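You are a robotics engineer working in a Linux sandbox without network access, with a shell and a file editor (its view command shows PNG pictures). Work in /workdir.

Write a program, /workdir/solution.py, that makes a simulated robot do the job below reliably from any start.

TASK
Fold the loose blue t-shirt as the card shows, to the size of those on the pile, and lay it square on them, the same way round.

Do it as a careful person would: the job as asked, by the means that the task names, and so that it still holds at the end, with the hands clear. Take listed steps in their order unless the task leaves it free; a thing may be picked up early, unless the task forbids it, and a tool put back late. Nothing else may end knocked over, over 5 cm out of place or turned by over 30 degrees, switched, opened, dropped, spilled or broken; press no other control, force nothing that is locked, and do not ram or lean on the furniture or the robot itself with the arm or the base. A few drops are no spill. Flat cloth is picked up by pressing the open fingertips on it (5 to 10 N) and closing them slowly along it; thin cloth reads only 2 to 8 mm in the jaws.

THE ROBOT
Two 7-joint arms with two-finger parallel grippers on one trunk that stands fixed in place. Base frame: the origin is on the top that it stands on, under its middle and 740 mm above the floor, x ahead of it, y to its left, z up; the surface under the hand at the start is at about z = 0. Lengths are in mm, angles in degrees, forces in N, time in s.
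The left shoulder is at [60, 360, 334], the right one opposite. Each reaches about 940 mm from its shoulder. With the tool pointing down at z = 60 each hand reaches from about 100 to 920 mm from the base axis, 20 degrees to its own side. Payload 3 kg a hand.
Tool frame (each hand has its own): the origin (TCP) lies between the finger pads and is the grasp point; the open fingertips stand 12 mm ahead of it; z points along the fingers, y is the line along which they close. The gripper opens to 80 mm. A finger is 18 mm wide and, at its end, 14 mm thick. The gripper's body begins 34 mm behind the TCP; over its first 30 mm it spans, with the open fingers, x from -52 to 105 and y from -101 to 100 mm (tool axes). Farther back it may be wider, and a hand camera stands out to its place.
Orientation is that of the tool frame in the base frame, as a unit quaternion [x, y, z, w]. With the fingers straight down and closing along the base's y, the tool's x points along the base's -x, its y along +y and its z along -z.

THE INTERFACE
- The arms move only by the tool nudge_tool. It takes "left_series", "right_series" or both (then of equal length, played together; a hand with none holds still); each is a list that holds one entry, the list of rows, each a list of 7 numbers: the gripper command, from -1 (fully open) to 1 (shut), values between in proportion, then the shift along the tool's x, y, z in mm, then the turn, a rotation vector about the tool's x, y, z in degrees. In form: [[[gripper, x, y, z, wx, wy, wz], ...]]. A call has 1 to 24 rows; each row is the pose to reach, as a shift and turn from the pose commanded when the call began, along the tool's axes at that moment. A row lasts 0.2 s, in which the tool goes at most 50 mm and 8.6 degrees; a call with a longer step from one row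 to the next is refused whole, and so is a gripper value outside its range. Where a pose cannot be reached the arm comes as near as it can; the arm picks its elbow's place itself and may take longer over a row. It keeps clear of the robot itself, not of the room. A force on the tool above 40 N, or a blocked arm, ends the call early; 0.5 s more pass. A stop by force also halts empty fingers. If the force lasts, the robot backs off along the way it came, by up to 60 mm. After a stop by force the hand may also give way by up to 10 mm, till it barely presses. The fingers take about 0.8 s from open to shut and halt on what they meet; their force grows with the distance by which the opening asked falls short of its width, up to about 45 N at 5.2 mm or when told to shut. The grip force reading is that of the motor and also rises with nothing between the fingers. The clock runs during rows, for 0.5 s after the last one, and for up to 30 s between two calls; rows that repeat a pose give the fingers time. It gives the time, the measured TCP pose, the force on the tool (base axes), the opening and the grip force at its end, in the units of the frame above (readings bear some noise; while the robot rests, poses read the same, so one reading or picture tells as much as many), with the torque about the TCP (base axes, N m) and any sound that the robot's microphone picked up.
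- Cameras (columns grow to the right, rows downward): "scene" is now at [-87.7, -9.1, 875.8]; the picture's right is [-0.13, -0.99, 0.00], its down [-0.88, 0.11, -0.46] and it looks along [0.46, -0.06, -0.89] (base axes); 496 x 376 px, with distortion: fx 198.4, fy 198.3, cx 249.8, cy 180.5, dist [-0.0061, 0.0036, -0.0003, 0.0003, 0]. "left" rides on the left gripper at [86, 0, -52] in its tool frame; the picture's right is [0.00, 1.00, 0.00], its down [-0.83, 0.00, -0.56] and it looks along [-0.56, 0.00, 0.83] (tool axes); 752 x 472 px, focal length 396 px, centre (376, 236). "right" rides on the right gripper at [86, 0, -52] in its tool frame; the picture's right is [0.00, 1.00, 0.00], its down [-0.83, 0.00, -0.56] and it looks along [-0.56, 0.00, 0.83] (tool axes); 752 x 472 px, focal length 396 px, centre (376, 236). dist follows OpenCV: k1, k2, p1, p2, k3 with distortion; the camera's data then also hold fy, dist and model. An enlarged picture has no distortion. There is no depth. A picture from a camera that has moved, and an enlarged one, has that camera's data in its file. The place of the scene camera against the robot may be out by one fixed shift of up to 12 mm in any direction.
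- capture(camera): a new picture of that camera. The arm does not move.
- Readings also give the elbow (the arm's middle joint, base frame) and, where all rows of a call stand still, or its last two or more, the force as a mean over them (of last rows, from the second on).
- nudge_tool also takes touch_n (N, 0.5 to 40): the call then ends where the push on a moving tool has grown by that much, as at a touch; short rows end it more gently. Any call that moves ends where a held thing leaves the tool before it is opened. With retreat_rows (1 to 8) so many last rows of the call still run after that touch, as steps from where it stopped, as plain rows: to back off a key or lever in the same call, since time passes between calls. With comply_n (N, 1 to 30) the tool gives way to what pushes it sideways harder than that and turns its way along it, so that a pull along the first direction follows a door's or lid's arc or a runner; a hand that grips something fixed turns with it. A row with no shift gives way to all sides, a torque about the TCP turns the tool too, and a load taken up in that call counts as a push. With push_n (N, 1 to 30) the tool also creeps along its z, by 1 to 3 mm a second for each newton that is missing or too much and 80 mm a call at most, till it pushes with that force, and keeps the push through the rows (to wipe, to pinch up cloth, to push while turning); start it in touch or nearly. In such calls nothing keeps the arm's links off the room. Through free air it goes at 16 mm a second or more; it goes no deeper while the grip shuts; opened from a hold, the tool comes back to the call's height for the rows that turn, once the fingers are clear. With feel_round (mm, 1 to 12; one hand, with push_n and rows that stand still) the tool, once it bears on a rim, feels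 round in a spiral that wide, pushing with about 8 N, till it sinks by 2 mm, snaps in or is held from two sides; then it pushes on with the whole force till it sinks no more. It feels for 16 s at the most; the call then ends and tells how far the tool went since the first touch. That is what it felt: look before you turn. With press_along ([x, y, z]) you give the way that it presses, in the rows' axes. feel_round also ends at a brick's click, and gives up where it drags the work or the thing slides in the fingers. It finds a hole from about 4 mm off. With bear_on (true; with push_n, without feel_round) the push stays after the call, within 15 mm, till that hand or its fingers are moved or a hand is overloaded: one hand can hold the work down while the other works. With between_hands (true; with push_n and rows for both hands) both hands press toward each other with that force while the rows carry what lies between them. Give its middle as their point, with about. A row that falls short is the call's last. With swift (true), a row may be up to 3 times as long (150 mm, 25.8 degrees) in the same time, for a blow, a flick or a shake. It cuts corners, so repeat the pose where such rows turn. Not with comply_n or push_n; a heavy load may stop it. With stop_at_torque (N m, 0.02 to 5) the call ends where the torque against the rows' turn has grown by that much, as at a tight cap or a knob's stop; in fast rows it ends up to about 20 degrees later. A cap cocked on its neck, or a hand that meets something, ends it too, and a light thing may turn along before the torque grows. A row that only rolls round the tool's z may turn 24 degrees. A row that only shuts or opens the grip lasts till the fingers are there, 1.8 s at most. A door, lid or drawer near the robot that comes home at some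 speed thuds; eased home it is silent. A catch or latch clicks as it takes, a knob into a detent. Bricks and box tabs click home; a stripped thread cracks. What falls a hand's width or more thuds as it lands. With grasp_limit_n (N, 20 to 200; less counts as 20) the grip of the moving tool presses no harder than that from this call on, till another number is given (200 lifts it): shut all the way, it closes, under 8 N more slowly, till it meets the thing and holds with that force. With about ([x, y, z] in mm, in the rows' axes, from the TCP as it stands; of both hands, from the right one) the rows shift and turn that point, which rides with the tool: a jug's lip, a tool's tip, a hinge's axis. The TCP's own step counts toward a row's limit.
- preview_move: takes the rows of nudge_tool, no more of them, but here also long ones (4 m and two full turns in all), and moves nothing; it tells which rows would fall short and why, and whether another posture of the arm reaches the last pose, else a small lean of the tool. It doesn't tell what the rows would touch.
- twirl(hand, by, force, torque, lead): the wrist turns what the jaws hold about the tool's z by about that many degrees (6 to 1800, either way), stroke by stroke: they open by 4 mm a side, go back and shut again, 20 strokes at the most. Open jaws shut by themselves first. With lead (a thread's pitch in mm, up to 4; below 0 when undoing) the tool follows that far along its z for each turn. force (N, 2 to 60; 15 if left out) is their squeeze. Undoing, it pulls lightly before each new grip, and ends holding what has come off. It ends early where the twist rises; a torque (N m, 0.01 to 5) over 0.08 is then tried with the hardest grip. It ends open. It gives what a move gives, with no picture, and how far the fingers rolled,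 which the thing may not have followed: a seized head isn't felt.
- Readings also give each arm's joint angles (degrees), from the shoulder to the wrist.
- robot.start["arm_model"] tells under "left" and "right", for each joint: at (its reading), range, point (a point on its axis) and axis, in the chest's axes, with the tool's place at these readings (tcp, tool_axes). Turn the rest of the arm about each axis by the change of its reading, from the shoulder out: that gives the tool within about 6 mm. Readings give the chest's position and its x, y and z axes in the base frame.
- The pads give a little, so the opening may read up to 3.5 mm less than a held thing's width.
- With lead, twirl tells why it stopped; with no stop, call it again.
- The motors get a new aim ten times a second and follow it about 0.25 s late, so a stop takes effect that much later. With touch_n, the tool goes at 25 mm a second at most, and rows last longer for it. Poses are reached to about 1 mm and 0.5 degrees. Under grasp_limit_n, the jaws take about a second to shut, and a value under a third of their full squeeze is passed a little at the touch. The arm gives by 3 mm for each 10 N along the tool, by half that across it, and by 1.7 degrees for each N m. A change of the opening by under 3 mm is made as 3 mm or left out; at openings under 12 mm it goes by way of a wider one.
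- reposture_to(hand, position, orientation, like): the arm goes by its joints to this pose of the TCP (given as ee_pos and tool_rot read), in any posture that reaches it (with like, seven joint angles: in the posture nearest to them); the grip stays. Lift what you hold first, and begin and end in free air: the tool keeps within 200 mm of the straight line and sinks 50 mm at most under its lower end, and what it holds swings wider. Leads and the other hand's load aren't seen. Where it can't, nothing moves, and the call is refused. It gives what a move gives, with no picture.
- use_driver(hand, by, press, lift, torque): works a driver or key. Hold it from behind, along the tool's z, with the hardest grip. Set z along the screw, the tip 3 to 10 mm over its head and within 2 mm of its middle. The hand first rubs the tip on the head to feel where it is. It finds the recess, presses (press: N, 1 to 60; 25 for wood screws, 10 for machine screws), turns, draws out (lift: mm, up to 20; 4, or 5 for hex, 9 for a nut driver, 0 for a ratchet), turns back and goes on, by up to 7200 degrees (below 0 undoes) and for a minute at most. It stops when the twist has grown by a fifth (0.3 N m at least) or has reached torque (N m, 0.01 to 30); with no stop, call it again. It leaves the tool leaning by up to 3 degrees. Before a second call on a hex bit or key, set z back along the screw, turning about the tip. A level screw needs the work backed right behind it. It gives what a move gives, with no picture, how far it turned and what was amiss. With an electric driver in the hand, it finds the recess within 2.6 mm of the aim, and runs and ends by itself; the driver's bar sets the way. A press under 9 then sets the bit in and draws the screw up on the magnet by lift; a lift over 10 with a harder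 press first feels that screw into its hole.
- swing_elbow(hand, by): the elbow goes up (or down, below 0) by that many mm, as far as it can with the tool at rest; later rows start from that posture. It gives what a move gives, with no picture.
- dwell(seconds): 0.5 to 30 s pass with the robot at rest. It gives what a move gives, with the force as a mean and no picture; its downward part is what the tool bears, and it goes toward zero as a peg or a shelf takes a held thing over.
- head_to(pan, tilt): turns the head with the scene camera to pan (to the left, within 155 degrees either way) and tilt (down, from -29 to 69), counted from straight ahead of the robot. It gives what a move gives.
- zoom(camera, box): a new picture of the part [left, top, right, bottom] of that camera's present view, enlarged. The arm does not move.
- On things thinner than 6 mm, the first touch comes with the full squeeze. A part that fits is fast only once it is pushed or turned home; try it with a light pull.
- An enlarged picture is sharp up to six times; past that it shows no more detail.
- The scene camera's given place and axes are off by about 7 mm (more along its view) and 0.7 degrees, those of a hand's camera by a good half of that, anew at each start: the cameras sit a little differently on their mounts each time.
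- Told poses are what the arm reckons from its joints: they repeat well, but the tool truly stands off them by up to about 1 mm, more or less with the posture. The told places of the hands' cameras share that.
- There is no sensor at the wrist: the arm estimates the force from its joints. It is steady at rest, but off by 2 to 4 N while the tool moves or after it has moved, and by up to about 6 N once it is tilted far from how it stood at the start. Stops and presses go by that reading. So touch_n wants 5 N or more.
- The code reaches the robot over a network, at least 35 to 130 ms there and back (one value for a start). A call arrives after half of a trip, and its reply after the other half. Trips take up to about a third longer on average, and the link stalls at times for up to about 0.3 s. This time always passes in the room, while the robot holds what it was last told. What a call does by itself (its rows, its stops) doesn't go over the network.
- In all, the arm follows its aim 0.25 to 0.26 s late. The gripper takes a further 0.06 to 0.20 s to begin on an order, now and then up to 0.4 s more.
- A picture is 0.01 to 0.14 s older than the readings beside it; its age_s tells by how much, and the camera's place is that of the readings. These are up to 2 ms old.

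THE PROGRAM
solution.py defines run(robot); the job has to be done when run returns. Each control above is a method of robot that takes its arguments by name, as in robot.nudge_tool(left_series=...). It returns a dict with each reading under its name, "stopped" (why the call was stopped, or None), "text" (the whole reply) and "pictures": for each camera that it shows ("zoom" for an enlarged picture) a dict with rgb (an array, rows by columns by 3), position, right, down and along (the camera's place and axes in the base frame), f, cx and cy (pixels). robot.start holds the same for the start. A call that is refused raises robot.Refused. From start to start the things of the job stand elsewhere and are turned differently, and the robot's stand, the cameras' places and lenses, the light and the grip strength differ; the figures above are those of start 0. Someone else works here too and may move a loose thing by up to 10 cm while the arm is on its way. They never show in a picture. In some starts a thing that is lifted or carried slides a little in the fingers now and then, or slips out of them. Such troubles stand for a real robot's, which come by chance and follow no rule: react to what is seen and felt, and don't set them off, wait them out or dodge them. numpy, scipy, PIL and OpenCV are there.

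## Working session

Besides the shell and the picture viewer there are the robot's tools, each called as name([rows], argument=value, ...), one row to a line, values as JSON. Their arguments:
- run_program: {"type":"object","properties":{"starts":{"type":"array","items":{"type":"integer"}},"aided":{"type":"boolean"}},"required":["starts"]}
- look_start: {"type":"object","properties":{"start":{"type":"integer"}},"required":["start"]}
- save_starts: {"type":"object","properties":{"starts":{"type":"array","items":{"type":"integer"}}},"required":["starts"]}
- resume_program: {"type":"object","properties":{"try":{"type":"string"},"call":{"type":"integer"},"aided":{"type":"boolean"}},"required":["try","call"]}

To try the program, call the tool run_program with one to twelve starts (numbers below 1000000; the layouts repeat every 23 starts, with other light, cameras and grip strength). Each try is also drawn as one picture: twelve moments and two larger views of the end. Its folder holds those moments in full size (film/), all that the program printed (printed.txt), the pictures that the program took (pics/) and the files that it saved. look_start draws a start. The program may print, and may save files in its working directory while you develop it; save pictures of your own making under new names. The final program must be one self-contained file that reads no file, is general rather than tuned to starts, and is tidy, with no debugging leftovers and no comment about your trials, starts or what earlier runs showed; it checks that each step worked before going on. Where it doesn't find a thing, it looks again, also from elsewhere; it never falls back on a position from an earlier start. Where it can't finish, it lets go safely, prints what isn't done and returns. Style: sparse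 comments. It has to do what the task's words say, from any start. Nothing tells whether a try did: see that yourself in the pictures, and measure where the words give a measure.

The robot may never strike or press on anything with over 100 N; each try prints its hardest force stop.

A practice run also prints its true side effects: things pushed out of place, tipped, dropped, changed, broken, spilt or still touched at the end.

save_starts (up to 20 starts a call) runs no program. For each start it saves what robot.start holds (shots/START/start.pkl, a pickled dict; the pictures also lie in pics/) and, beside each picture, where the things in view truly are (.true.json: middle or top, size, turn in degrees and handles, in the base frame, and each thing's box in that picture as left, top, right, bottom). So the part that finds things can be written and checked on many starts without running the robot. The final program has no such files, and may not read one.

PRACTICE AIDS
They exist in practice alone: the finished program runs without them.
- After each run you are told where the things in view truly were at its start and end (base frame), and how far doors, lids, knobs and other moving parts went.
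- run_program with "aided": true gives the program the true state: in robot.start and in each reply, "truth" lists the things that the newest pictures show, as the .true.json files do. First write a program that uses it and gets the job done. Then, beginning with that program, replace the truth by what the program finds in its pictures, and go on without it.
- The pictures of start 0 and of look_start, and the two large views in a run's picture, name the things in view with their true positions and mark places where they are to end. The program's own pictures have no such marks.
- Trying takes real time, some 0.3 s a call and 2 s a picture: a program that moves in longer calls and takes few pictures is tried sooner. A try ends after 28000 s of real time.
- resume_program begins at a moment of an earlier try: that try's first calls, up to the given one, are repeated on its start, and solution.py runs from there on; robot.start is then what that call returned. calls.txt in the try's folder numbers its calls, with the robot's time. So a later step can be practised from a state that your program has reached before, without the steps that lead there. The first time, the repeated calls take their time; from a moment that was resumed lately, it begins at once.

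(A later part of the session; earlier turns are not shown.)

```bash
cd /workdir; cat dev/spread.py dev/fold.py dev/stack.py dev/tow.py dev/top.py dev/main.py
```

```text
# The hanging shirt is drawn out along the table between these distances from the robot.
NEAREST, FARTHEST, COLLAR_Y = 100.0, 650.0, -15.0


class Spreading(Hands):
    """Step 1 of the card: the shirt ends flat and face down, with its hem by the wall."""

    def spread(self):
        sides, last = itertools.cycle((90, 180, 135, 225, 45, 180, 270)), None
        for turn in range(SPREAD_TRIES):
            self.look(f"s{turn}", near=self.shape is None)
            body, hem = self.hem()
            frame = body or self.shoulders()
            face_up = frame and self.print_shows(frame, 190 if body else 110)
            sleeves = frame and self.sleeve_tips(frame, face_up)
            ready = body and not face_up and abs(wrap(body.heading)) < 90
            log(self.now["t"], "STATE", turn, "area", self.shape.area / AREA, "up", face_up, "body", body and round(body.heading), "frame", frame and round(frame.heading), "sleeves", bool(sleeves))  # DEV
            sketch(self, f"s{turn}", body, None if body else frame, list(hem or ()) + list(sleeves or ())[:1])  # DEV
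            if ready and self.lies_flat(body):
                return
            try:
                if ready and last != "hem":
                    last = "hem"
                    self.hang_by_hem(hem, body)
                elif sleeves and last != "sleeves" and abs(wrap(heading(sleeves[0] - sleeves[1]) - 90)) < 60:
                    last = "sleeves"
                    self.hang_by_sleeves(sleeves)
                elif sleeves and last != "lead":
                    last = "lead"
                    self.open_out(sleeves[0], unit(sleeves[0] - sleeves[1]))
                else:
                    last = None
                    self.open_out(*self.corner(next(sides)))
            except (Trouble, self.robot.Refused) as trouble:
                log(self.now["t"], "TROUBLE", str(trouble)[:200])  # DEV
                self.set_down()
        raise Trouble("the shirt does not come to lie flat")

    def print_shows(self, frame, start):
        top = cv2.GaussianBlur(self.top.astype(np.float32), (0, 0), 0.7)
        red, inner = top[..., 0] / (top[..., 2] + 5), self.shape.depth > 12
        v, u = frame.own(points(inner & (red > np.median(red[inner]) + 0.2))).T
        return bool(((np.abs(v) < 80) & (u > start) & (u < 320)).sum() * CELL ** 2 > 400)

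    def hem(self):
        """The place of the lower body, if it lies open, and the hem's corners on its sides +1 and -1."""
        found = [(0.0, None, None)]
        for body in self.shape.fits(BODY, AHEAD, 2) + self.shape.fits(BODY, np.add(AHEAD, 180), 2):
            corners = [self.shape.tip(body.table(HALF[-2] * [s, 1]), np.array([s, 0.8]) @ body.axes, 70) for s in (1, -1)]
            off = np.abs(self.shape.inside(body.table(BODY[0])))
            wings = self.shape.inside(body.table([(s * 185, u) for s in (1, -1) for u in range(90, 200, 10)])).reshape(2, -1).max(1)
            log("  hem", body.heading, np.percentile(off, [50, 80, 100]), wings)  # DEV
            if all(c is not None for c in corners) and np.percentile(off, 80) < 20 and off.max() < 60 and wings.min() > -12:
                found.append((self.shape.agreement(body, BODY, 12).mean() + 0.01 * np.minimum(wings, 10).sum(), body, corners))
        return max(found, key=lambda f: f[0])[1:]

    def shoulders(self):
        """The place of collar and shoulders, if they lie open between the sleeves."""
        middle = np.abs(TOP[0][:, 0]) < 140
        frames = [self.shape.refine(f, TOP) for f in self.shape.fits(SHIRT) + self.shape.fits(TOP)]
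        found = [(self.shape.agreement(f, TOP)[middle].mean(), f) for f in frames if self.sleeve_tips(f, False)]
        log("  shoulders", [round(float(f[0]), 2) for f in found])  # DEV
        return max([(0.7, None)] + found, key=lambda f: f[0])[1]

    def sleeve_tips(self, frame, face_up):
        """Both sleeve tips, or None; with the first in the left hand, the shirt hangs facing the robot."""
        sides = (-1, 1) if face_up else (1, -1)
        tips = [self.shape.tip(frame.table([s * 245, 115]), s * frame.side, 85) for s in sides]
        return tips if all(t is not None for t in tips) and dist(*tips) > 400 and self.shape.area > 0.45 * AREA else None

    def lies_flat(self, body):
        top = self.shape.refine(self.shape.fits(SHIRT, AHEAD)[0], TOP)
        shoulders = np.abs(self.shape.inside(top.table(TOP[0][np.abs(TOP[0][:, 0]) < 110]))).max()
        hem = np.abs(self.shape.inside(body.table([(v, HALF[-1, 1]) for v in range(-110, 111, 20)]))).max()
        across, short = body.own(top.origin)
        log("  flat", shoulders, hem, across, short, wrap(top.heading - body.heading))  # DEV
        return (abs(wrap(body.heading)) < 14 and abs(wrap(top.heading - body.heading)) < 7 and self.shape.area > 0.85 * AREA
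                and shoulders < 26 and hem < 14 and abs(across) < 35 and -35 < short < 20)

    def corner(self, toward):
        """A sharp corner that the left hand reaches, on one side of the cloth if there is one."""
        def worth(corner):
            p, out, sharp = corner
            margin = self.room.turn("left", [at(p - 16 * out, 14)], either_way("left", p, out))[1]
            return 0.5 * sharp + unit(p - self.shape.points.mean(0)) @ along(toward) - 3 * (margin < 0)
        return max(self.shape.corners(), key=worth)[:2]

    def open_out(self, p, out):
        """Hangs the shirt by one corner, then by that and the one that hung lowest."""
        log("OPEN_OUT", p, out)  # DEV
        self.take({"left": Spot(p, out, out, inset=16, opening=44, thick=3.5)}, {"left": either_way("left", p, out)})
        foot, head = np.array([270, max(self.room.right, -110)]), np.array([self.room.wall - 190, 0.0])
        head[1] = foot[1] + np.sqrt(570 ** 2 - (head - foot)[0] ** 2)
        way = unit(head - foot)
        yaw = {"left": heading(way) - 90}
        self.go({"left": (at(self.pos("left") + [40 * (p[0] < 200), 0, 0], 150),)})
        self.carry([{"left": at(foot, 620)}], yaw, smooth=True)
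        self.carry([{"left": at(foot + s * way, z)} for s, z in ((0, 545), (60, 515), (490, 100), (570, 30))], yaw)
        self.station({"right": (at(foot + [70, 0], 430), (0, -20))})
        self.see(self.picture("right"))
        keep(self, "rope")  # DEV
        p = max((c[0] for c in self.shape.corners()), key=lambda c: dist(c, head))
        out = unit(p - head)
        sketch(self, "rope", marks=[p])  # DEV
        self.take({"right": Spot(p, out, out, thick=3)}, {"right": near_yaw(heading(out) + 90)})
        end = self.room.wall - 92
        start = max(end - 395, 255)
        self.lay_wide([(start, 420)], [(start, 365), (start + 50, 333), (end - 110, 130), (end, 24)])

    def hang_by_sleeves(self, tips):
        """Lays the shirt out toward the robot, which leaves its hem smooth by the wall."""
        log("SLEEVES", np.array(tips))  # DEV
        spots = {h: Spot(p, p - q, p - q, inset=14, opening=40, thick=3) for h, p, q in zip(HANDS, tips, tips[::-1])}
        self.take(spots, dict.fromkeys(HANDS, near_yaw(heading(tips[0] - tips[1]) - 90, (15, 30, 45))))
        start = self.room.wall - 105
        end = max(start - 345, 285)
        self.lay_wide([(start, 430)], [(start, 375), (start - 50, 340), (end + 80, 130), (end, 45)])

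    def lay_wide(self, hang, lay):
        """Lifts two far corners and lays out what hangs between them; the ways are lists of (x, z)."""
        span = min(self.raise_pair(100) - 4, 500)
        y = max(self.room.right + span / 2, 0)
        log("  span", span)  # DEV
        for way in ([(340, 430)] + hang, lay):
            self.carry([pair(x, y, z, span) for x, z in way], dict.fromkeys(HANDS, 0), smooth=True)
        self.let_go()

    def hang_by_hem(self, corners, body):
        """Lifts the shirt clear by its hem and draws it out along the table, clear of the card."""
        log("HEM", np.array(corners))  # DEV
        spots = {h: Spot(p, SIDE[h] * body.side, SIDE[h] * body.side + body.down) for h, p in zip(HANDS, corners)}
        self.take(spots, dict.fromkeys(HANDS, near_yaw(body.heading, (10, 20))))
        span, far = self.raise_pair(70) + 6, min(self.room.wall - 66, FARTHEST)
        slope = (self.room.middle - COLLAR_Y) / (far - NEAREST)
        down = float(np.degrees(np.arctan(slope)))
        end = far - slope * span / 2
        early = max(end - NEAREST - 465, 0)
        ways = [[(end - 90, 250), (end - 60, 495)],
                [(end - 60, 495), (NEAREST, 495)],
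                [(NEAREST, 462), (NEAREST + early + 55, 410), (end - 110, 130), (end, 24)]]
        log("  span", span)  # DEV
        for way in ways:
            self.carry([pair(x, COLLAR_Y + slope * (x - NEAREST), z, span, down) for x, z in way], dict.fromkeys(HANDS, down), smooth=True)
        self.let_go()

    def raise_pair(self, z):
        self.lift(HANDS, z)
        return dist(*map(self.pos, HANDS))


# Where the first fold line runs at the sleeve and at the hem, and how far the second is from the edge that it leaves.
FIRST_LINE, SECOND_LINE = np.array([100.0, 111.0]), np.array([198.0, 212.0])
SLEEVE, HEM = 100.0, 440.0
# The last fold: share of the way, height, yaw and lean of the hands.
ROLL = [(0.14, 65, 118, 20), (0.45, 100, 85, 10), (0.72, 115, 55, 12), (1, 32, 37, 18)]
# Postures for it. With the left elbow far out, the two wrists keep apart.
ELBOWS = {"left": [-75, 70, 97, 158, -53, 60, -62], "right": [43, -16, -8, 160, 32, 47, -125]}


class Folding(Spreading):
    """Steps 2 to 4 of the card."""

    def fold(self):
        top = self.shape.refine(self.shape.fits(SHIRT, AHEAD)[0], TOP)
        frame = Frame(top.origin, heading(self.hem()[0].table(HALF[-1]) - top.origin))
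        self.fold_side(frame, 1, FIRST_LINE)
        self.fold_side(frame, -1, SECOND_LINE - [self.edge_at(frame, 1, u) for u in (SLEEVE, HEM)])
        self.fold_over()

    def edge_at(self, frame, side, u):
        own = frame.own(self.shape.points)
        return (side * own[np.abs(own[:, 1] - u) < 12, 0]).max(initial=0)

    def length(self, frame):
        own = frame.own(self.shape.points)
        return np.percentile(own[np.abs(own[:, 0]) < 60, 1], 99.7)

    def retry(self, step, done, what, tag=""):
        """Does a step, and again if the shirt has stayed as it was."""
        for _ in range(3):
            before = self.shape.area
            try:
                step()
            except Trouble as trouble:
                log(self.now["t"], "TROUBLE", str(trouble)[:200])  # DEV
                self.set_down()
            self.look(tag)
            sketch(self, tag)  # DEV
            if done():
                return
            if abs(self.shape.area / before - 1) > 0.05:
                break
        raise Trouble(what + " did not come out neat")

    def fold_side(self, frame, side, lines):
        def straight():
            stations = np.arange(60, 460, 20)
            off = np.array([self.edge_at(frame, side, u) for u in stations]) - np.interp(stations, (SLEEVE, HEM), lines)
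            log("  edges", lines, *[np.array([self.edge_at(frame, s, u) for u in (60, 100, 160, 245, 340, 440)]) for s in (1, -1)], self.length(frame))  # DEV
            return np.abs(off).max() < 30
        self.retry(lambda: self.turn_in(frame, side, lines), straight, "a side's fold", "side")

    def turn_in(self, frame, side, lines):
        """Folds one side in: the arm on that side takes the hem's corner, the other the sleeve."""
        own, other = HANDS[::side]
        out, to_tip = side * frame.side, np.array([side * 0.95, -0.1]) @ frame.axes
        sleeve = self.shape.tip(frame.table([side * 230, 100]), to_tip, 75)
        corner = self.shape.tip(frame.table([side * 165, self.length(frame)]), out + frame.down, 70)
        if sleeve is None or corner is None:
            raise Trouble("the side is not there")
        spots = {other: Spot(sleeve, out, to_tip, inset=14, thick=3), own: Spot(corner, out, out + frame.down, inset=10)}
        spots[own].limit = self.room.wall - 56 - max(-130 * out[0], 0)
        yaws = dict.fromkeys(HANDS, {frame.heading: 0})
        self.go({own: (at(corner - 70 * frame.down + 30 * out, 400), (frame.heading, 0)),
                 other: (at(frame.table([-side * 130, 130]), 300), (frame.heading, 0))})
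        self.upright(HANDS)
        self.take({other: spots[other]}, yaws, [np.clip((sleeve[0] - 250) / 4, 0, 12)], via=at(frame.table([0, 130]), 130))
        self.take({own: spots[own]}, yaws, (0, 6, 12))
        ways = {}
        for (h, spot), line in zip(spots.items(), lines):
            grip = self.pos(h)[:2]
            beyond = side * frame.own(grip - spot.shift)[0] - line
            ways[h] = self.arch(grip, grip - 2 * beyond * out, 22 if side > 0 else 28)
        self.carry([{h: ways[h][i] for h in HANDS} for i in range(4)], dict.fromkeys(HANDS, frame.heading), None, step=30)
        self.let_go()

    @staticmethod
    def arch(start, goal, end):
        """A pointed arch, on which the flap stays slack and does not pull at its fold."""
        top = 16 + 0.4 * dist(start, goal)
        return [at(start + (goal - start) * t, z) for t, z in ((0.25, 8 + top / 2), (0.5, top), (0.75, (top + end) / 2), (1, end))]

    def fold_over(self):
        def square():
            size = box_frame(self.shape.points, 0)[1]
            log("PACK", size, self.shape.area / size.prod())  # DEV
            return np.abs(size - SIZE).max() < 45
        self.retry(self.collar_to_hem, square, "the last fold", "pack")

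    def strip(self):
        """The middle line of the shirt with its sides in, from the collar tips on."""
        frame = box_frame(self.shape.points, 0)[0]
        frame = Frame(frame.table([0, frame.own(self.shape.points)[:, 1].min()]), frame.heading)
        us = np.arange(60, 450, 30)
        slope, v = np.polyfit(us, [(self.edge_at(frame, 1, u) - self.edge_at(frame, -1, u)) / 2 for u in us], 1)
        return Frame(frame.table([v, 0]), frame.heading + np.degrees(slope))

    def collar_to_hem(self):
        """Rolls the collar half over onto the hem half, low enough to keep the sleeves shut in."""
        frame, spots = self.strip(), {}
        for h, side in SIDE.items():
            v = self.edge_at(frame, side, 70)
            p = self.shape.edge(frame.table([side * (v - 16), 35]), -frame.down, 60)
            if p is None:
                raise Trouble("the shoulder is not there")
            spots[h] = Spot(p + np.array([side * 16, 4]) @ frame.axes, np.array([side, -1]) @ frame.axes, inset=10, opening=40, thick=4.5)
            spots[h].hover = 70 * frame.down
        for h in HANDS:
            self.reposture(h, [310, 120 * SIDE[h], 190], (-135 * SIDE[h], 26), ELBOWS[h])
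        self.go({h: (s.above(), (frame.heading - 135 * SIDE[h], 26), jaws(s.opening)) for h, s in spots.items()}, rest=1)
        self.grasp(spots, [26])
        shift = np.mean([s.shift for s in spots.values()], 0)
        starts = np.array([self.pos(h)[:2] for h in HANDS])
        v, u = frame.own(starts - shift).T
        v += np.array([1, -1]) * max(164 - (v[0] - v[1]), 0) / 2
        goals = frame.table(np.c_[v, self.length(frame) + 8 - u]) + shift
        limits = self.room.wall - 62 + np.array([1.45, -1.45]) * frame.heading
        goals -= frame.down * max((goals[:, 0] - limits).max(), 0)
        log("  span", dist(*starts), v, u, self.length(frame), goals, limits)  # DEV
        self.go({h: [(at(p + t * (goal - p), z), (frame.heading - yaw * SIDE[h], lean)) for t, z, yaw, lean in ROLL]
                 for h, p, goal in zip(HANDS, starts, goals)}, step=45)
        self.holding(HANDS)
        self.let_go()


# The fingers' height over the pile, by the way that is left to go.
TOW_LEFT, TOW_HEIGHT = (0, 24, 75, 150, 225, 420, 560), (28, 50, 85, 95, 85, 60, 0)
# The shirt stretches behind the fingers; the aim allows for it.
LANDING = (-6, 8)


class Stacking(Folding):
    """Brings the folded shirt onto the pile."""

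    def stack(self):
        start, size = box_frame(self.shape.points, 0)
        self.survey_card()
        self.survey_pile()
        self.station({"right": ([330, -330, 400], (-45, 0))})
        self.tow(start, size)
        self.square_up()

    def landed(self, tag=""):
        pics = [self.look_down(self.pile.origin + d) for d in ([0, 60], [60, 0], [0, 0])][::-1]
        dots = self.pile.load(pics)
        frame, size = box_frame(dots, self.pile.heading)
        pickle.dump(dict(pics=pics, truth=self.reply.get("truth"), pile=(self.pile.origin, self.pile.heading, self.pile.height)), open(f"{tag}.pkl", "wb"))  # DEV
        log(self.now["t"], "LANDED", tag, self.pile.own(frame.origin), frame.heading - self.pile.heading, size, misplaced(frame, self.pile))  # DEV
        t = shirt_truth(self.reply)  # DEV
        if t: log("   END", self.pile.own(t["corners"]).round().astype(int), "top", t["top_z"], self.pile_truth())  # DEV
        return dots, frame

    def square_up(self):
        """Pulls a corner that lies short of its place."""
        for n in range(3):
            dots, frame = self.landed(f"tow{n}")
            off, found = misplaced(frame, self.pile), []
            if off < 14 or n == 2:
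                return
            for corner in ((-1, -1), (-1, 1), (1, 1)):
                out = unit(corner @ frame.axes)
                spot = Spot(dots[dots @ out > (dots @ out).max() - 3].mean(0), out, out, inset=14, opening=40, thick=self.pile.height + 2)
                turn, margin = self.room.turn("right", [spot.above(12), spot.above()], either_way("right", spot.p, out, (15, 30)))
                way, end = min(tugs(frame, spot.middle()), key=lambda tug: misplaced(tug[1], self.pile) + 0.05 * dist(tug[0], 0))
                log("  tug", corner, spot.p, np.array(turn), margin, way, misplaced(end, self.pile))  # DEV
                if margin > 0:
                    found.append((misplaced(end, self.pile), spot, turn, way))
            gain, spot, turn, way = min(found, key=lambda f: f[0])
            if gain > off - 3:
                return
            log("TUG", self.pile.own(spot.p), way @ self.pile.axes.T, gain)  # DEV
            self.go({"right": [(spot.above(280), turn, jaws(spot.opening)), (spot.above(60),)]})
            self.pinch({"right": spot}, {"right": turn})
            if self.holds("right"):
                way = way - 6 * spot.out
                self.go({"right": [(self.pos("right") + at(way * t, z),) for t, z in ((0.2, 8), (0.8, 12), (1, 6))]}, step=10)
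            self.let_go(["right"], comb=4 * spot.out)

    def survey_card(self):
        wall = self.room.wall
        for place in ([270, -400, 500], [270, -520, 520], [300, -250, 520]):
            self.station({"right": (place, (0, -5))})
            card = find_card(self.picture("right"), wall)
            if card:
                self.room = Room(wall, card)
                log("room", wall, card.origin, card.heading)  # DEV
                return
        raise Trouble("the card is not to be seen")

    def look_down(self, p):
        """A picture of a place, from as nearly above it as the right arm gets."""
        x = max(p[0] + 53, 170)
        self.station({"right": ([x, p[1], 480], (0, -27 - np.degrees((x - 53 - p[0]) / 500)))})
        return self.picture("right")

    def survey_pile(self):
        for place in ((140, -600), (140, -780), (400, -650)):
            mask = pile_mask(top_view(self.look_down(place), 50))
            if mask.sum() * CELL ** 2 > 20000:
                pics = [self.look_down(points(mask).mean(0) + [0, d]) for d in (50, -50)]
                self.pile = Pile(pics)
                pickle.dump(dict(pics=pics, truth=self.reply.get("truth")), open("pile.pkl", "wb")); log("pile", self.pile.origin, self.pile.heading, self.pile.height, self.pile_truth())  # DEV
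                return
        raise Trouble("the pile is not to be seen")

    def pile_truth(self):  # DEV
        return [(t["centre"], t["yaw"] + 90) for t in self.reply.get("truth") or [] if t["name"].startswith("folded") and t["centre"][2] > 45]  # DEV

    def tow(self, start, size):
        """Tows the shirt by the outer corner of its fold, which keeps its layers together."""
        out = np.array([-1, -1]) @ start.axes
        spot = Spot(self.shape.tip(start.table(-size / 2), out, 60), out, out, inset=20, opening=44, thick=6)
        self.take({"right": spot}, {"right": near_yaw(heading(out) + 90, (10, 20))})
        grip, yaw = self.pos("right")[:2], self.turn("right")[0]
        hand, _, pull, _ = tow_plan(Frame(start.origin + spot.shift, start.heading), grip, Frame(self.pile.table(LANDING), self.pile.heading), self.room)
        gone = np.r_[0, np.cumsum(np.linalg.norm(np.diff(hand, axis=0), axis=1))]
        log("TOW", start.origin + spot.shift, start.heading, size, start.own(grip - spot.shift), hand[-1], gone[-1])  # DEV
        pickle.dump(dict(hand=hand, pull=pull, start=(start.origin + spot.shift, start.heading), size=size, pile=(self.pile.origin, self.pile.heading, self.pile.height), card=(self.room.card.origin, self.room.card.heading)), open("plan.pkl", "wb"))  # DEV
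        heights = np.minimum(self.pile.height + np.interp(gone[-1] - gone, TOW_LEFT, TOW_HEIGHT), 40 + 0.8 * gone)
        self.carry([{"right": at(p, z)} for p, z in zip(hand, heights)], [{"right": yaw + a} for a in pull - pull[0]], step=45)
        self.let_go(["right"], comb=10 * along(pull[-1]))


# A shirt towed by a corner of its fold follows like a trailer whose axle lies HITCH behind the fingers.
HITCH, SKEW, KNOTS, STEPS = 115.0, 5.0, 6, 24
GYRATION = 84.0
RIM = np.array([(a, b) for a in (-1, -0.5, 0, 0.5, 1) for b in (-1, -0.5, 0, 0.5, 1) if max(abs(a), abs(b)) == 1]) * (100, 116)
CORNERS = RIM[np.abs(RIM).min(1) >= 100]


def misplaced(frame, goal):
    return float(np.abs(goal.own(frame.table(CORNERS)) - CORNERS).max())


def trail(frame, grip, bends, length):
    """The ways of the fingers and of the shirt's rim, the headings of the pull, and where the shirt ends."""
    bends = np.interp(np.linspace(0, 1, STEPS), np.linspace(0, 1, len(bends)), bends)
    pull = heading(grip - frame.origin) - SKEW + np.r_[0, np.cumsum(np.degrees(bends * length / STEPS / HITCH))]
    steps = along((pull[1:] + pull[:-1]) / 2).T * length / STEPS
    ahead = along(pull).T
    hand = grip + np.vstack([(0, 0), np.cumsum(steps, 0)]) + HITCH * (ahead - ahead[0])
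    middle, turn = hand - dist(grip, frame.origin) * along(pull + SKEW).T, frame.heading + pull - pull[0]
    rim = middle[:, None] + RIM[:, :1] * along(turn + 90).T[:, None] + RIM[:, 1:] * along(turn).T[:, None]
    return hand, rim, pull, Frame(middle[-1], turn[-1])


def tow_plan(start, grip, goal, room):
    """A smooth tow that keeps off the card and the arm's foot as well as it can."""
    def cost(x):
        hand, rim, _, end = trail(start, grip, x[1:], 100 * x[0])
        brush = np.r_[np.linalg.norm(rim - FOOT["right"], axis=2).min(1) - 85, room.card_gap(rim, 0).min(1)]
        knock = np.r_[np.linalg.norm(hand - FOOT["right"], axis=1) - 185, room.card_gap(hand, 0) - 95]
        return np.r_[0.08 * np.minimum(brush, 0), 0.2 * np.minimum(knock, 0), 2 * x[1:], 3 * np.diff(x[1:]), 0.5 * x[0],
                     0.25 * (end.table(CORNERS) - goal.table(CORNERS)).ravel(), hand[-1] - goal.table(start.own(grip))]

    guess = np.r_[max(dist(start.origin, goal.origin), 10) / 100, np.zeros(KNOTS)]
    x = least_squares(cost, guess, bounds=(np.r_[0, [-1.0] * KNOTS], np.r_[15, [1.0] * KNOTS]), max_nfev=40, ftol=1e-4).x
    return trail(start, grip, x[1:], 100 * x[0])


def tugs(frame, grip):
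    """Short pulls at a corner of a shirt that lies flat: the way of the fingers, and where the shirt then lies."""
    arm = grip - frame.origin
    for angle, length in itertools.product(range(-50, 51, 10), range(2, 50, 2)):
        slide = length * along(heading(arm) + angle)
        turn = perp(arm) @ slide / GYRATION ** 2
        yield slide + turn * perp(arm), Frame(frame.origin + slide, frame.heading + np.degrees(turn))


class Job(Stacking):
    def survey(self):
        self.go({h: (at(self.pos(h), 430),) for h in HANDS})
        self.go({"left": ([350, 70, 620], (0, -27)), "right": ([270, -400, 500], (0, -5))}, rest=2)
        wall = find_wall(self.picture("left"))
        self.room = Room(wall, find_card(self.picture("right"), wall))
        log("room", wall, self.room.card.origin, self.room.card.heading)  # DEV


SPREAD_TRIES = 12
def run(robot):
    job = Job(robot)
    job.survey()
    try: job.spread(); log("FLAT"); job.fold(); job.stack()
    except Trouble as t: log("GAVE UP", t)
    except Exception: log("CRASH", traceback.format_exc()[-900:])
```

```bash
cd /workdir; cat dev/see.py dev/room.py dev/fit.py dev/dbg.py dev/devlib.py; cat dev/ends.py tmp/t34.py dev/sum.sh
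```

```text
SIZE = np.array([214.0, 244.0])
FOLDED = outline(np.array([(0, -116), (50, -114), (95, -106), (103, -40), (105, 70), (104, 111), (0, 112)], float))


def blue(rgb):
    sure = ndi.binary_opening(warmth(rgb, 100) < -0.21)
    return ndi.binary_opening((warmth(rgb) < -0.25) & ndi.binary_dilation(sure, iterations=2))


# Where the open fingers show to a hand camera that sits as told: columns from the middle, and top row.
PADS = np.array([(152.0, 359.0)] * 2)


def find_pads(pic):
    light = cv2.GaussianBlur(np.asarray(pic["rgb"]).max(2).astype(np.float32), (0, 0), 1.2)[320:440]
    found = []
    for half in (light[:, 110:280], light[:, 641:471:-1]):
        pad, behind = np.percentile(half, [8, 70])
        dark = largest(ndi.binary_opening(half < 0.65 * pad + 0.35 * behind, np.ones((9, 9))))
        inner = np.nonzero(dark.any(0))[0].max(initial=0)
        if inner < 45:
            return PADS
        found.append((265.5 - inner, 320 + np.median(dark[:, inner - 40:inner - 18].argmax(0))))
    return np.array(found)


def remounted(pic, pads, depth=100.0):
    """The picture with its camera put where the view of the fingers shows it to be."""
    seen = depth * PADS[:, 0].sum() / pads[:, 0].sum()
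    right = (pads[0, 0] - pads[1, 0]) / 2 * seen / pic["f"]
    down = ((PADS[0, 1] - pic["cy"]) * depth - (pads[:, 1].mean() - pic["cy"]) * seen) / pic["f"]
    axes = np.array([pic["right"], pic["down"], pic["along"]])
    return dict(pic, position=pic["position"] + np.array([right, down, depth - seen]) @ axes)


def wood(top):
    """The bare table in a top view."""
    warm = warmth(top)
    return warm > 0.55 * np.median(warm[warm > 0.1]) if (warm > 0.1).any() else warm > 0.1


def find_wall(pic):
    bare = ndi.binary_opening(wood(top_view(pic, 0)), iterations=3)[:, (MAP[0, :, 1] > -150) & (MAP[0, :, 1] < 330)]
    rows = np.nonzero(bare.mean(1) > 0.3)[0]
    return float(MAP[rows[0], 0, 0]) if len(rows) else None


def find_card(pic, wall):
    """The card's near left corner, facing along its depth; None if there is none."""
    top = top_view(pic, 0)
    light, bare = top.astype(float).mean(2), wood(top)
    paper = ~bare & ~blue(top) & (light > 0.5 * np.median(light[bare])) & (MAP[..., 0] > 200) & (MAP[..., 0] < wall - 20)
    paper = largest(ndi.binary_opening(ndi.binary_fill_holes(ndi.binary_closing(paper, iterations=2)), iterations=4))
    if paper.sum() * CELL ** 2 < 8000:
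        return None
    hull = cv2.approxPolyDP(cv2.convexHull(points(paper).astype(np.float32)), 7, True)[:, 0]
    a, b = max(zip(hull, np.roll(hull, -1, 0)), key=lambda e: 2 * (e[0][1] - e[1][1]) - dist(*e))
    front = Frame(a, heading(perp(b - a)))
    own = front.own(points(paper))
    return Frame(front.table([own[own[:, 1] < 25, 0].max(), 0]), front.heading)


def relief(pics, xy, heights):
    """The height at each place of a grid, from pictures taken side by side."""
    def grain(pic):
        light = np.log(np.asarray(pic["rgb"], np.float32).sum(2) + 20)
        return cv2.GaussianBlur(light, (0, 0), 0.8) - cv2.GaussianBlur(light, (0, 0), 5)

    grains, score = [grain(p) for p in pics], []
    for z in heights:
        grid = np.dstack([xy, np.full(xy.shape[:2], z)])
        seen = np.array([cv2.remap(g, project(p, grid).astype(np.float32), None, cv2.INTER_LINEAR) for p, g in zip(pics, grains)])
        common, total = (cv2.GaussianBlur(v, (0, 0), 2.5) for v in (seen.mean(0) ** 2, (seen ** 2).mean(0)))
        score.append(common / (total + 1e-6))
    return ndi.median_filter(heights[np.argmax(score, 0)], 5)


def grid(frame, half):
    g = np.arange(-half, half + 1, CELL)
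    return frame.table(np.stack(np.meshgrid(g, g), -1))


def pile_mask(top):
    return largest(ndi.binary_fill_holes(ndi.binary_closing(blue(top) & (MAP[..., 1] < -390), iterations=6)))


def box_frame(dots, toward):
    """The middle of a squarish set of points, facing the way of its sides nearest to a heading, and its size."""
    middle, _, angle = cv2.minAreaRect(dots.astype(np.float32))
    frame = Frame(middle, toward + wrap(angle - toward, 90))
    return frame, np.ptp(frame.own(dots), axis=0)


class Pile(Frame):
    """The top shirt of the pile, facing toward its collar, as pictures from above show it."""

    def __init__(self, pics):
        middle = points(pile_mask(top_view(pics[0], 40))).mean(0)
        self.height = float(np.median(relief(pics, grid(Frame(middle, 0), 70), np.arange(0, 130, 1.0)))) + 6
        top = top_view(pics[0], self.height - 14)
        self.shape = Shape(pile_mask(top))
        motif = points(ndi.binary_erosion(self.shape.mask, iterations=6) & wood(top))
        toward = heading(self.shape.points.mean(0) - motif.mean(0)) if len(motif) > 100 else 0
        frame = self.shape.refine(box_frame(self.shape.points, toward)[0], FOLDED)
        super().__init__(frame.origin, frame.heading)

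    def load(self, pics):
        """The points of the cloth that lies on the pile or juts over it."""
        xy = grid(self, 220)
        heights = relief(pics, xy, self.height + np.arange(-30, 50, 2.0))
        uv = project(pics[0], np.dstack([xy, np.clip(heights, self.height, self.height + 15)]))
        cloth = blue(cv2.remap(np.asarray(pics[0]["rgb"]), uv.astype(np.float32), None, cv2.INTER_LINEAR))
        return xy[largest(ndi.binary_opening(cloth & ((heights > self.height) | (self.shape.inside(xy) < -4)), iterations=2))]


# Balls (x, y, z, radius in tool axes) that cover a hand, its camera and its wrist.
BALLS = np.array([(0, 72, -62, 32), (0, -72, -62, 32), (0, 26, -70, 38), (0, -26, -70, 38), (80, 0, -60, 28),
                  (-30, 0, -56, 24), (0, 0, -135, 50), (0, 0, -205, 58), (0, 0, -275, 58)], float)
RADII = np.r_[BALLS[:, 3], 64]
LEANS = range(-36, 37, 6)


def skeleton(h, p, q):
    """The balls' middles for one or many turns of the hand; the last is the middle of the wrist."""
    m = q.as_matrix().reshape(-1, 3, 3)
    balls = np.asarray(p, float) + BALLS[:, :3] @ m.transpose(0, 2, 1)
    z = m[:, :, 2]
    joint = p - 210 * z
    back = at(FOOT[h], 650) - joint
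    back -= z * (back * z).sum(1, keepdims=True)
    wrist = joint + 88 * back / np.linalg.norm(back, axis=1, keepdims=True)
    return np.concatenate([balls, wrist[:, None]], 1)


def apart(aims):
    a, b = (skeleton(h, aims[h][:3], ori(*aims[h][3:5]))[0] for h in HANDS)
    return float((np.linalg.norm(a[:, None] - b, axis=2) - RADII[:, None] - RADII).min())


class Room:
    """The wall behind the table, with sockets on its left, and the near left corner of the tent card in front of it."""

    def __init__(self, wall, card):
        self.wall, self.card = wall, card
        self.right = max(-240.0, card.origin[1] + 130, card.table([0, 200])[1] + 130)
        self.middle = max(-15.0, self.right + 165)
        self.free = (MAP[..., 0] < wall + 10) & (MAP[..., 0] > 20) & (MAP[..., 1] > -380) & (self.card_gap(MAP, 0) > 0)

    def card_gap(self, p, z):
        side, depth = np.moveaxis(self.card.own(p), -1, 0)
        front = 0.33 * z - 0.94 * depth
        return np.maximum(np.hypot(np.maximum(side, 0), np.maximum(front, 0)) + np.minimum(np.maximum(side, front), 0), z - 270)

    def margin(self, h, p, q):
        """The least of a hand's clearance and of what is left of the arm's reach."""
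        s = skeleton(h, p, q)
        x, y, z = np.moveaxis(s, -1, 0)
        gaps = [self.wall + np.where(z - RADII > 110, 15, -16 * (y > 230)) - x,
                self.card_gap(s, z),
                np.hypot(x - np.clip(x, 0, np.where(z - RADII < 130, 40, 0)), y) - 38, z + 12]
        gaps += [np.maximum(np.hypot(x - fx, y - fy) - np.where(z - RADII < 60, 105, 85), z - 420) for fx, fy in FOOT.values()]
        reach = np.linalg.norm(s[:, -1] - at(FOOT[h], 334), axis=1)
        return np.minimum.reduce([(np.minimum.reduce(gaps) - RADII).min(1), 0.4 * (reach - 215), 700 - reach])

    def turn(self, h, spots, yaws, leans=LEANS):
        """The plainest turn (yaw, lean) that suits all spots, and its margin; yaws maps each to a cost."""
        out = heading(np.asarray(spots[0])[:2] - FOOT[h])
        yaw, tilt, cost = np.array([(yaw, tilt, cost) for yaw, cost in yaws.items() for tilt in leans], float).T
        wound = SIDE[h] * (yaw - out)
        margin = np.min([self.margin(h, p, ori(yaw, tilt)) for p in spots] + [2 * (105 - wound), 2 * (wound + 170)], 0)
        best = np.argmin(cost + abs(tilt) + 0.08 * abs(wound) + 4 * np.maximum(16 - margin, 0) + 30 * np.maximum(-margin, 0))
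        return (yaw[best], tilt[best]), float(margin[best])


# Half the outline of the flat shirt: (across, down from the collar tips), from the neck to the hem.
HALF = np.array([(0, 21), (32, 16), (58, 0), (85, 17), (162, 48), (239, 88), (266, 112),
                 (207, 203), (175, 198), (173, 472), (0, 472)], float)


def resample(line, step):
    s = np.r_[0, np.cumsum(np.linalg.norm(np.diff(line, axis=0), axis=1))]
    t = np.arange(step / 2, s[-1], step)
    return np.stack([np.interp(t, s, line[:, k]) for k in (0, 1)], 1)


def outline(half):
    """Points round a symmetric outline and their outward normals."""
    p = resample(half, 6.0)
    d = np.gradient(p, axis=0)
    n = np.stack([d[:, 1], -d[:, 0]], 1) / np.linalg.norm(d, axis=1, keepdims=True)
    return np.vstack([p, p * [-1, 1]]), np.vstack([n, n * [-1, 1]])


class Frame:
    """Where a garment lies: the middle of its collar end and the heading from there to the hem."""

    def __init__(self, origin, down):
        self.origin, self.heading = np.array(origin, float), float(down)
        self.down = along(down)
        self.side = perp(self.down)
        self.axes = np.array([self.side, self.down])

    def table(self, p):
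        return self.origin + np.asarray(p, float) @ self.axes

    def own(self, p):
        return (np.asarray(p, float)[..., :2] - self.origin) @ self.axes.T


class Shape:
    """A silhouette in the top view."""

    def __init__(self, mask):
        self.mask = mask
        self.points = points(mask)
        self.area = mask.sum() * CELL ** 2
        self.depth = ndi.gaussian_filter(ndi.distance_transform_edt(mask) - ndi.distance_transform_edt(~mask), 1) * CELL

    def inside(self, p):
        """How far within the edge points lie; below zero outside."""
        return ndi.map_coordinates(self.depth, np.moveaxis(map_px(np.atleast_2d(p))[..., ::-1], -1, 0), order=1, mode="nearest")

    def agreement(self, frame, model, slack=7.0):
        p, n = frame.table(model[0]), model[1] @ frame.axes
        facing = (self.inside(p - 4 * n) - self.inside(p + 4 * n)) / 8
        return np.exp(-(self.inside(p) / slack) ** 2 / 2) * np.clip((facing - 0.5) / 0.35, 0, 1)

    def refine(self, frame, model, slacks=(14, 9, 6)):
        x = np.r_[frame.origin, frame.heading]
        for slack in slacks:
            w = np.sqrt(self.agreement(Frame(x[:2], x[2]), model, slack))
            x = least_squares(lambda v: np.r_[w * self.inside(Frame(v[:2], v[2]).table(model[0])), 0.05 * (v - x)],
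                              x, x_scale=[1, 1, 0.3], max_nfev=8).x
        return Frame(x[:2], x[2])

    def fits(self, model, headings=range(0, 360, 5), count=6):
        """The best places for a model outline, of which only a part may show."""
        shrink, reach = 3, 64
        field = cv2.resize(self.mask.astype(np.float32), None, fx=1 / shrink, fy=1 / shrink, interpolation=cv2.INTER_AREA)
        middle = model[0].mean(0)
        found = []
        for down in headings:
            axes = Frame((0, 0), down).axes
            kernel = np.zeros((2 * reach + 1,) * 2, np.float32)
            for gap in (-12, -6, 6, 12):
                q = np.round(reach - (model[0] - middle + gap * model[1]) @ axes / (CELL * shrink)).astype(int)
                np.add.at(kernel, (q[:, 0], q[:, 1]), -np.sign(gap))
            score = cv2.filter2D(field, -1, kernel, borderType=cv2.BORDER_CONSTANT)
            r, c = np.unravel_index(score.argmax(), score.shape)
            found.append((score.max(), Frame(map_xy(r * shrink + 1, c * shrink + 1) - middle @ axes, down)))
        peaks = [f for i, f in enumerate(found) if f[0] >= max(found[i - 1][0], found[(i + 1) % len(found)][0])]
        frames = [self.refine(f, model) for _, f in sorted(peaks, key=lambda f: -f[0])[:count]]
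        return sorted(frames, key=lambda f: -self.agreement(f, model).sum())

    def shift(self, cloth, table, p, reach=60, size=75):
        """How far the silhouette has to be moved to agree with a closer look round p."""
        c, r = np.round(map_px(p)).astype(int)
        pad = reach + size
        seen = np.pad(cloth.astype(np.float32) - table, pad)[r + reach:r + pad + size + 1, c + reach:c + pad + size + 1]
        known = np.pad(np.tanh(self.depth / 4).astype(np.float32), pad, constant_values=-1)[r:r + 2 * pad + 1, c:c + 2 * pad + 1]
        moves = (np.moveaxis(np.indices((2 * reach + 1,) * 2), 0, -1) - reach) * CELL
        score = cv2.matchTemplate(known, seen, cv2.TM_CCORR) - 4 * np.linalg.norm(moves, axis=-1)
        return moves[np.unravel_index(score.argmax(), score.shape)]

    def edge(self, p, out, within=35.0):
        """Where a line through p leaves the silhouette, or None."""
        line = p + np.arange(-within, within)[:, None] * unit(out)
        d = self.inside(line)
        leaves = np.nonzero((d[:-1] > 0) & (d[1:] <= 0))[0]
        return line[leaves[np.argmin(np.abs(leaves - within))]] + unit(out) / 2 if len(leaves) else None

    def tip(self, p, out, within=45.0):
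        """The farthest point in a direction, near p, or None."""
        near = self.points[np.linalg.norm(self.points - p, axis=1) < within]
        if not len(near):
            return None
        k = near @ unit(out)
        return near[k > k.max() - 2.5].mean(0) + unit(out) * 2

    def corners(self):
        """The outer corners: each one's place, the way out of it and how sharp it is."""
        found = []
        for p in cv2.approxPolyDP(cv2.convexHull(self.points.astype(np.float32)), 10, True)[:, 0].astype(float):
            near = self.points[np.linalg.norm(self.points - p, axis=1) < 45]
            found.append((p, unit(p - near.mean(0)), 1 - len(near) * CELL ** 2 / (np.pi * 45 ** 2 / 2)))
        return found


SHIRT = outline(HALF)
AREA = 2 * cv2.contourArea(HALF.astype(np.float32))
TOP = tuple(a[(SHIRT[0][:, 1] < 70)] for a in SHIRT)
BODY = tuple(a[(SHIRT[0][:, 1] > 260)] for a in SHIRT)
AHEAD = range(-30, 31, 5)
import time, builtins, pickle, traceback
T0 = time.time()
def log(*a):
    with open("log.txt", "a") as f: builtins.print(*[np.round(x, 1).tolist() if isinstance(x, np.ndarray) else (round(float(x), 2) if isinstance(x, (float, np.floating)) else x) for x in a], file=f)
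def trace(s, part, options):
    r = s.now
    with open("trace.txt", "a") as f:
        f.write(f"{r['t']} w{time.time()-T0:.0f} n{len(next(iter(part.values())))} {options} " + " | ".join(f"{h[0]} {r[h+'_ee_pos']} e{np.round(s.measured(h)-s.aim[h][:6],0).tolist()} q{[round(v) for v in r[h+'_joint angles']]} w{r[h+'_grip_width']} g{r[h+'_gripper_force']} F{r[h+'_wrist_force']}" for h in part) + "\n")
    if r["stopped"] and "as much as was asked" not in r["stopped"]: log(r["t"], "STOP", r["stopped"][:120])
    for h in part:
        if (dist(s.measured(h), s.aim[h][:6]) > 8 and not options) or h + " hand out of reach" in r["text"]: log(r["t"], "SHORT", h, s.measured(h), "aim", s.aim[h][:6], r[h + "_joint angles"], " / ".join(l[-90:] for l in r["text"].split("\n") if h + " hand out of" in l)[:300])
def shirt_truth(r):
    for t in (r.get("truth") or []):
        if t["name"] == "blue t-shirt": return t
_n = [0]
def save(top, tag, marks=(), t=None, lines=(), crop=(50, 560)):
    im = top[:, :, ::-1].copy()
    for l in lines: cv2.polylines(im, [np.round(map_px(l) * 16).astype(np.int32)], True, (0, 255, 255), 1, cv2.LINE_AA, 4)
    for p in marks: cv2.circle(im, tuple(int(round(v)) for v in map_px(p)), 3, (0, 0, 255), -1)
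    if t:
        log("   truth", [[int(v) for v in p] for p in t["own_corners"] + [t["neck"]]], "top", t["top_z"], "corners", [[int(v) for v in p[:2]] for p in t["corners"]])
        for p, s in zip(t["own_corners"] + [t["neck"]], ["H1", "H2", "S1", "S2", "N"]):
            q = tuple(int(round(v)) for v in map_px(p)); cv2.circle(im, q, 2, (0, 255, 0), -1); cv2.putText(im, s, q, 0, 0.4, (0, 255, 0), 1)
    _n[0] += 1
    cv2.imwrite(f"v{_n[0]:02d}_{tag}.png", im[:400 if crop[1] < 600 else None, crop[0]:crop[1]])
def which(robot):
    xs = [549.7,572.2,484.4,509.5,484.8,549.0,551.6,556.5,534.3,576.9,522.3,636.5,558.0,601.2,601.6,549.6,524.6,514.8,551.5,569.3,607.2,554.9,516.5]
    return int(np.argmin(np.abs(np.array(xs) - robot.start["left_ee_pos"][0])))

def keep(j, tag):
    _n[0] += 1
    pickle.dump(dict(pic=j.pic, truth=j.reply.get("truth"), wall=j.room.wall, card=(j.room.card.origin, j.room.card.heading)), open(f"k{_n[0]:02d}_{tag}.pkl", "wb"))
def sketch(j, tag, frame=None, top=None, marks=(), lines=(), crop=(50, 560)):
    full = np.vstack([HALF, HALF[::-1] * [-1, 1]]); _n[0] -= 1
    save(j.top, tag, marks, shirt_truth(j.reply), list(lines) + ([frame.table(full)] if frame else []) + ([top.table(full[full[:, 1] < 60])] if top else []), crop)


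def scan(j, tag):
    """Stereo pictures of the package on the table."""
    j.see(j.pic); f = j.package(0)[0]; x = min(f.origin[0] - 60, j.room.wall - 230); pics = []
    for dx, dy in ((0, 0), (0, 60), (-60, 0), (0, -60)):
        j.go({"left": ([x + dx, f.origin[1] + dy, 400], (0, -18))}, rest=1); pics.append(j.picture("left"))
    pickle.dump(dict(pics=pics, truth=j.reply.get("truth"), pile=(f.origin, f.heading, 0)), open(f"{tag}.pkl", "wb"))
def resume(robot, wall=None, card=((450, -450), 0)):
    j = Job(robot)
    if wall: j.room = Room(wall, Frame(*card))
    else: j.survey()
    return j
# usage: ends.py cols tag dirs... ; package on the pile in the pile's frame, with heights
import sys; exec(open('/workdir/dev/off.py').read()); exec(open('/workdir/dev/see.py').read()); import pickle, os
cols=int(sys.argv[1]); ims=[]
for f in sys.argv[3:]:
    if not os.path.exists(f+f'/{sys.argv[2]}.pkl'): continue
    d=pickle.load(open(f+f'/{sys.argv[2]}.pkl','rb')); P=Frame(*d['pile'][:2]); H=d['pile'][2]; pics=d['pics']
    g=np.arange(180,-180,-2.0); xy=P.table(np.stack(np.meshgrid(g[10:-10],g),-1)); Z=relief(pics,xy,np.arange(-10,140,2.0))+4
    g=np.arange(180,-180,-1.0); xy=P.table(np.stack(np.meshgrid(g[20:-20],g),-1))
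    im=cv2.remap(np.asarray(pics[0]['rgb']),project(pics[0],np.dstack([xy,np.full(xy.shape[:2],H+12)])).astype(np.float32),None,cv2.INTER_CUBIC)[:,:,::-1].astype(np.float32)
    b=warmth(im[:,:,::-1])<-0.3; m=np.median(im[...,0][b]); im=np.where(b[...,None],im*(im[...,0]/m)[...,None]**1.2*170/m,im*0.8).clip(0,255).astype(np.uint8)
    col=cv2.resize(cv2.applyColorMap(np.clip((Z-H)*255/50,0,255).astype(np.uint8),cv2.COLORMAP_JET),(160,180)); col[~(cv2.resize(ndi.binary_fill_holes(b).astype(np.uint8),(160,180))>0)]=0
    cv2.rectangle(im,(160-107,180-122),(160+107,180+122),(0,255,0),1); cv2.putText(im,f.split('start')[-1],(2,14),0,.5,(0,255,255),1)
    for t in d['truth'] or []:
        if t['name']=='blue t-shirt':
            for p in t['corners']: v,u=P.own(p); cv2.circle(im,(int(160-v),int(180-u)),2,(0,0,255),-1)
    ims.append(np.hstack([im,np.vstack([col,col*0])]) if os.environ.get('Z') else im)
ims+=[ims[0]*0]*(-len(ims)%cols)
if os.path.exists('/workdir/tmp/m.png'): os.remove('/workdir/tmp/m.png')
cv2.imwrite('/workdir/tmp/m.png',np.vstack([np.hstack(ims[i:i+cols]) for i in range(0,len(ims),cols)]))
exec(open('/workdir/dev/off.py').read()); exec(open('/workdir/dev/see.py').read()); import pickle,time
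ims=[]
for f in sys.argv[2:]:
    try: d=pickle.load(open(f+f'/{sys.argv[1]}.pkl','rb'))
    except FileNotFoundError: continue
    P=Pile(pickle.load(open(f+'/pile.pkl','rb'))['pics']); pics=d['pics']; dots=P.load(pics); F,size=box_frame(dots,P.heading)
    t=[t for t in d['truth'] if t['name']=='blue t-shirt'][0]; c=np.array(t['corners'])[:,:2]; T,ts=box_frame(c,P.heading)
    print(f[5:],P.own(F.origin).round(),round(F.heading-P.heading,1),size.round(),'truth',P.own(c.mean(0)).round(),round(T.heading-P.heading,1),ts.round())
    xy=grid(P,170); xy=cv2.resize(xy,None,fx=1.5,fy=1.5)[::-1,::-1]
    im=cv2.remap(np.asarray(pics[0]['rgb']),project(pics[0],np.dstack([xy,np.full(xy.shape[:2],P.height+12)])).astype(np.float32),None,cv2.INTER_LINEAR)[:,:,::-1].astype(float)
    im=(im*170/np.median(im[100:150,100:150,0]+im[60:110,100:150,0])*1.6).clip(0,255).astype(np.uint8); px=lambda p:np.round(128-P.own(p)*.75).astype(np.int32)
    cv2.polylines(im,[cv2.convexHull(px(dots))],True,(0,255,255)); cv2.polylines(im,[px(F.table(np.array([(1,1),(1,-1),(-1,-1),(-1,1)])*size/2))],True,(0,0,255)); ims.append(im)
ims+=[ims[0]*0]*(-len(ims)%6); cv2.imwrite('tmp/m.png',np.vstack([np.hstack(ims[i:i+6]) for i in range(0,len(ims),6)]))
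#!/bin/bash
# usage: sum.sh NNN [pattern]
for d in $(ls -d /workdir/runs/$1_start* | sort -V); do echo "== $(basename $d)"; grep -E "${2:-STATE|TROUBLE|STOP|CRASH|Error|FLAT|GAVE|tight|reposture}" $d/log.txt | cut -c1-${3:-150}; done
```

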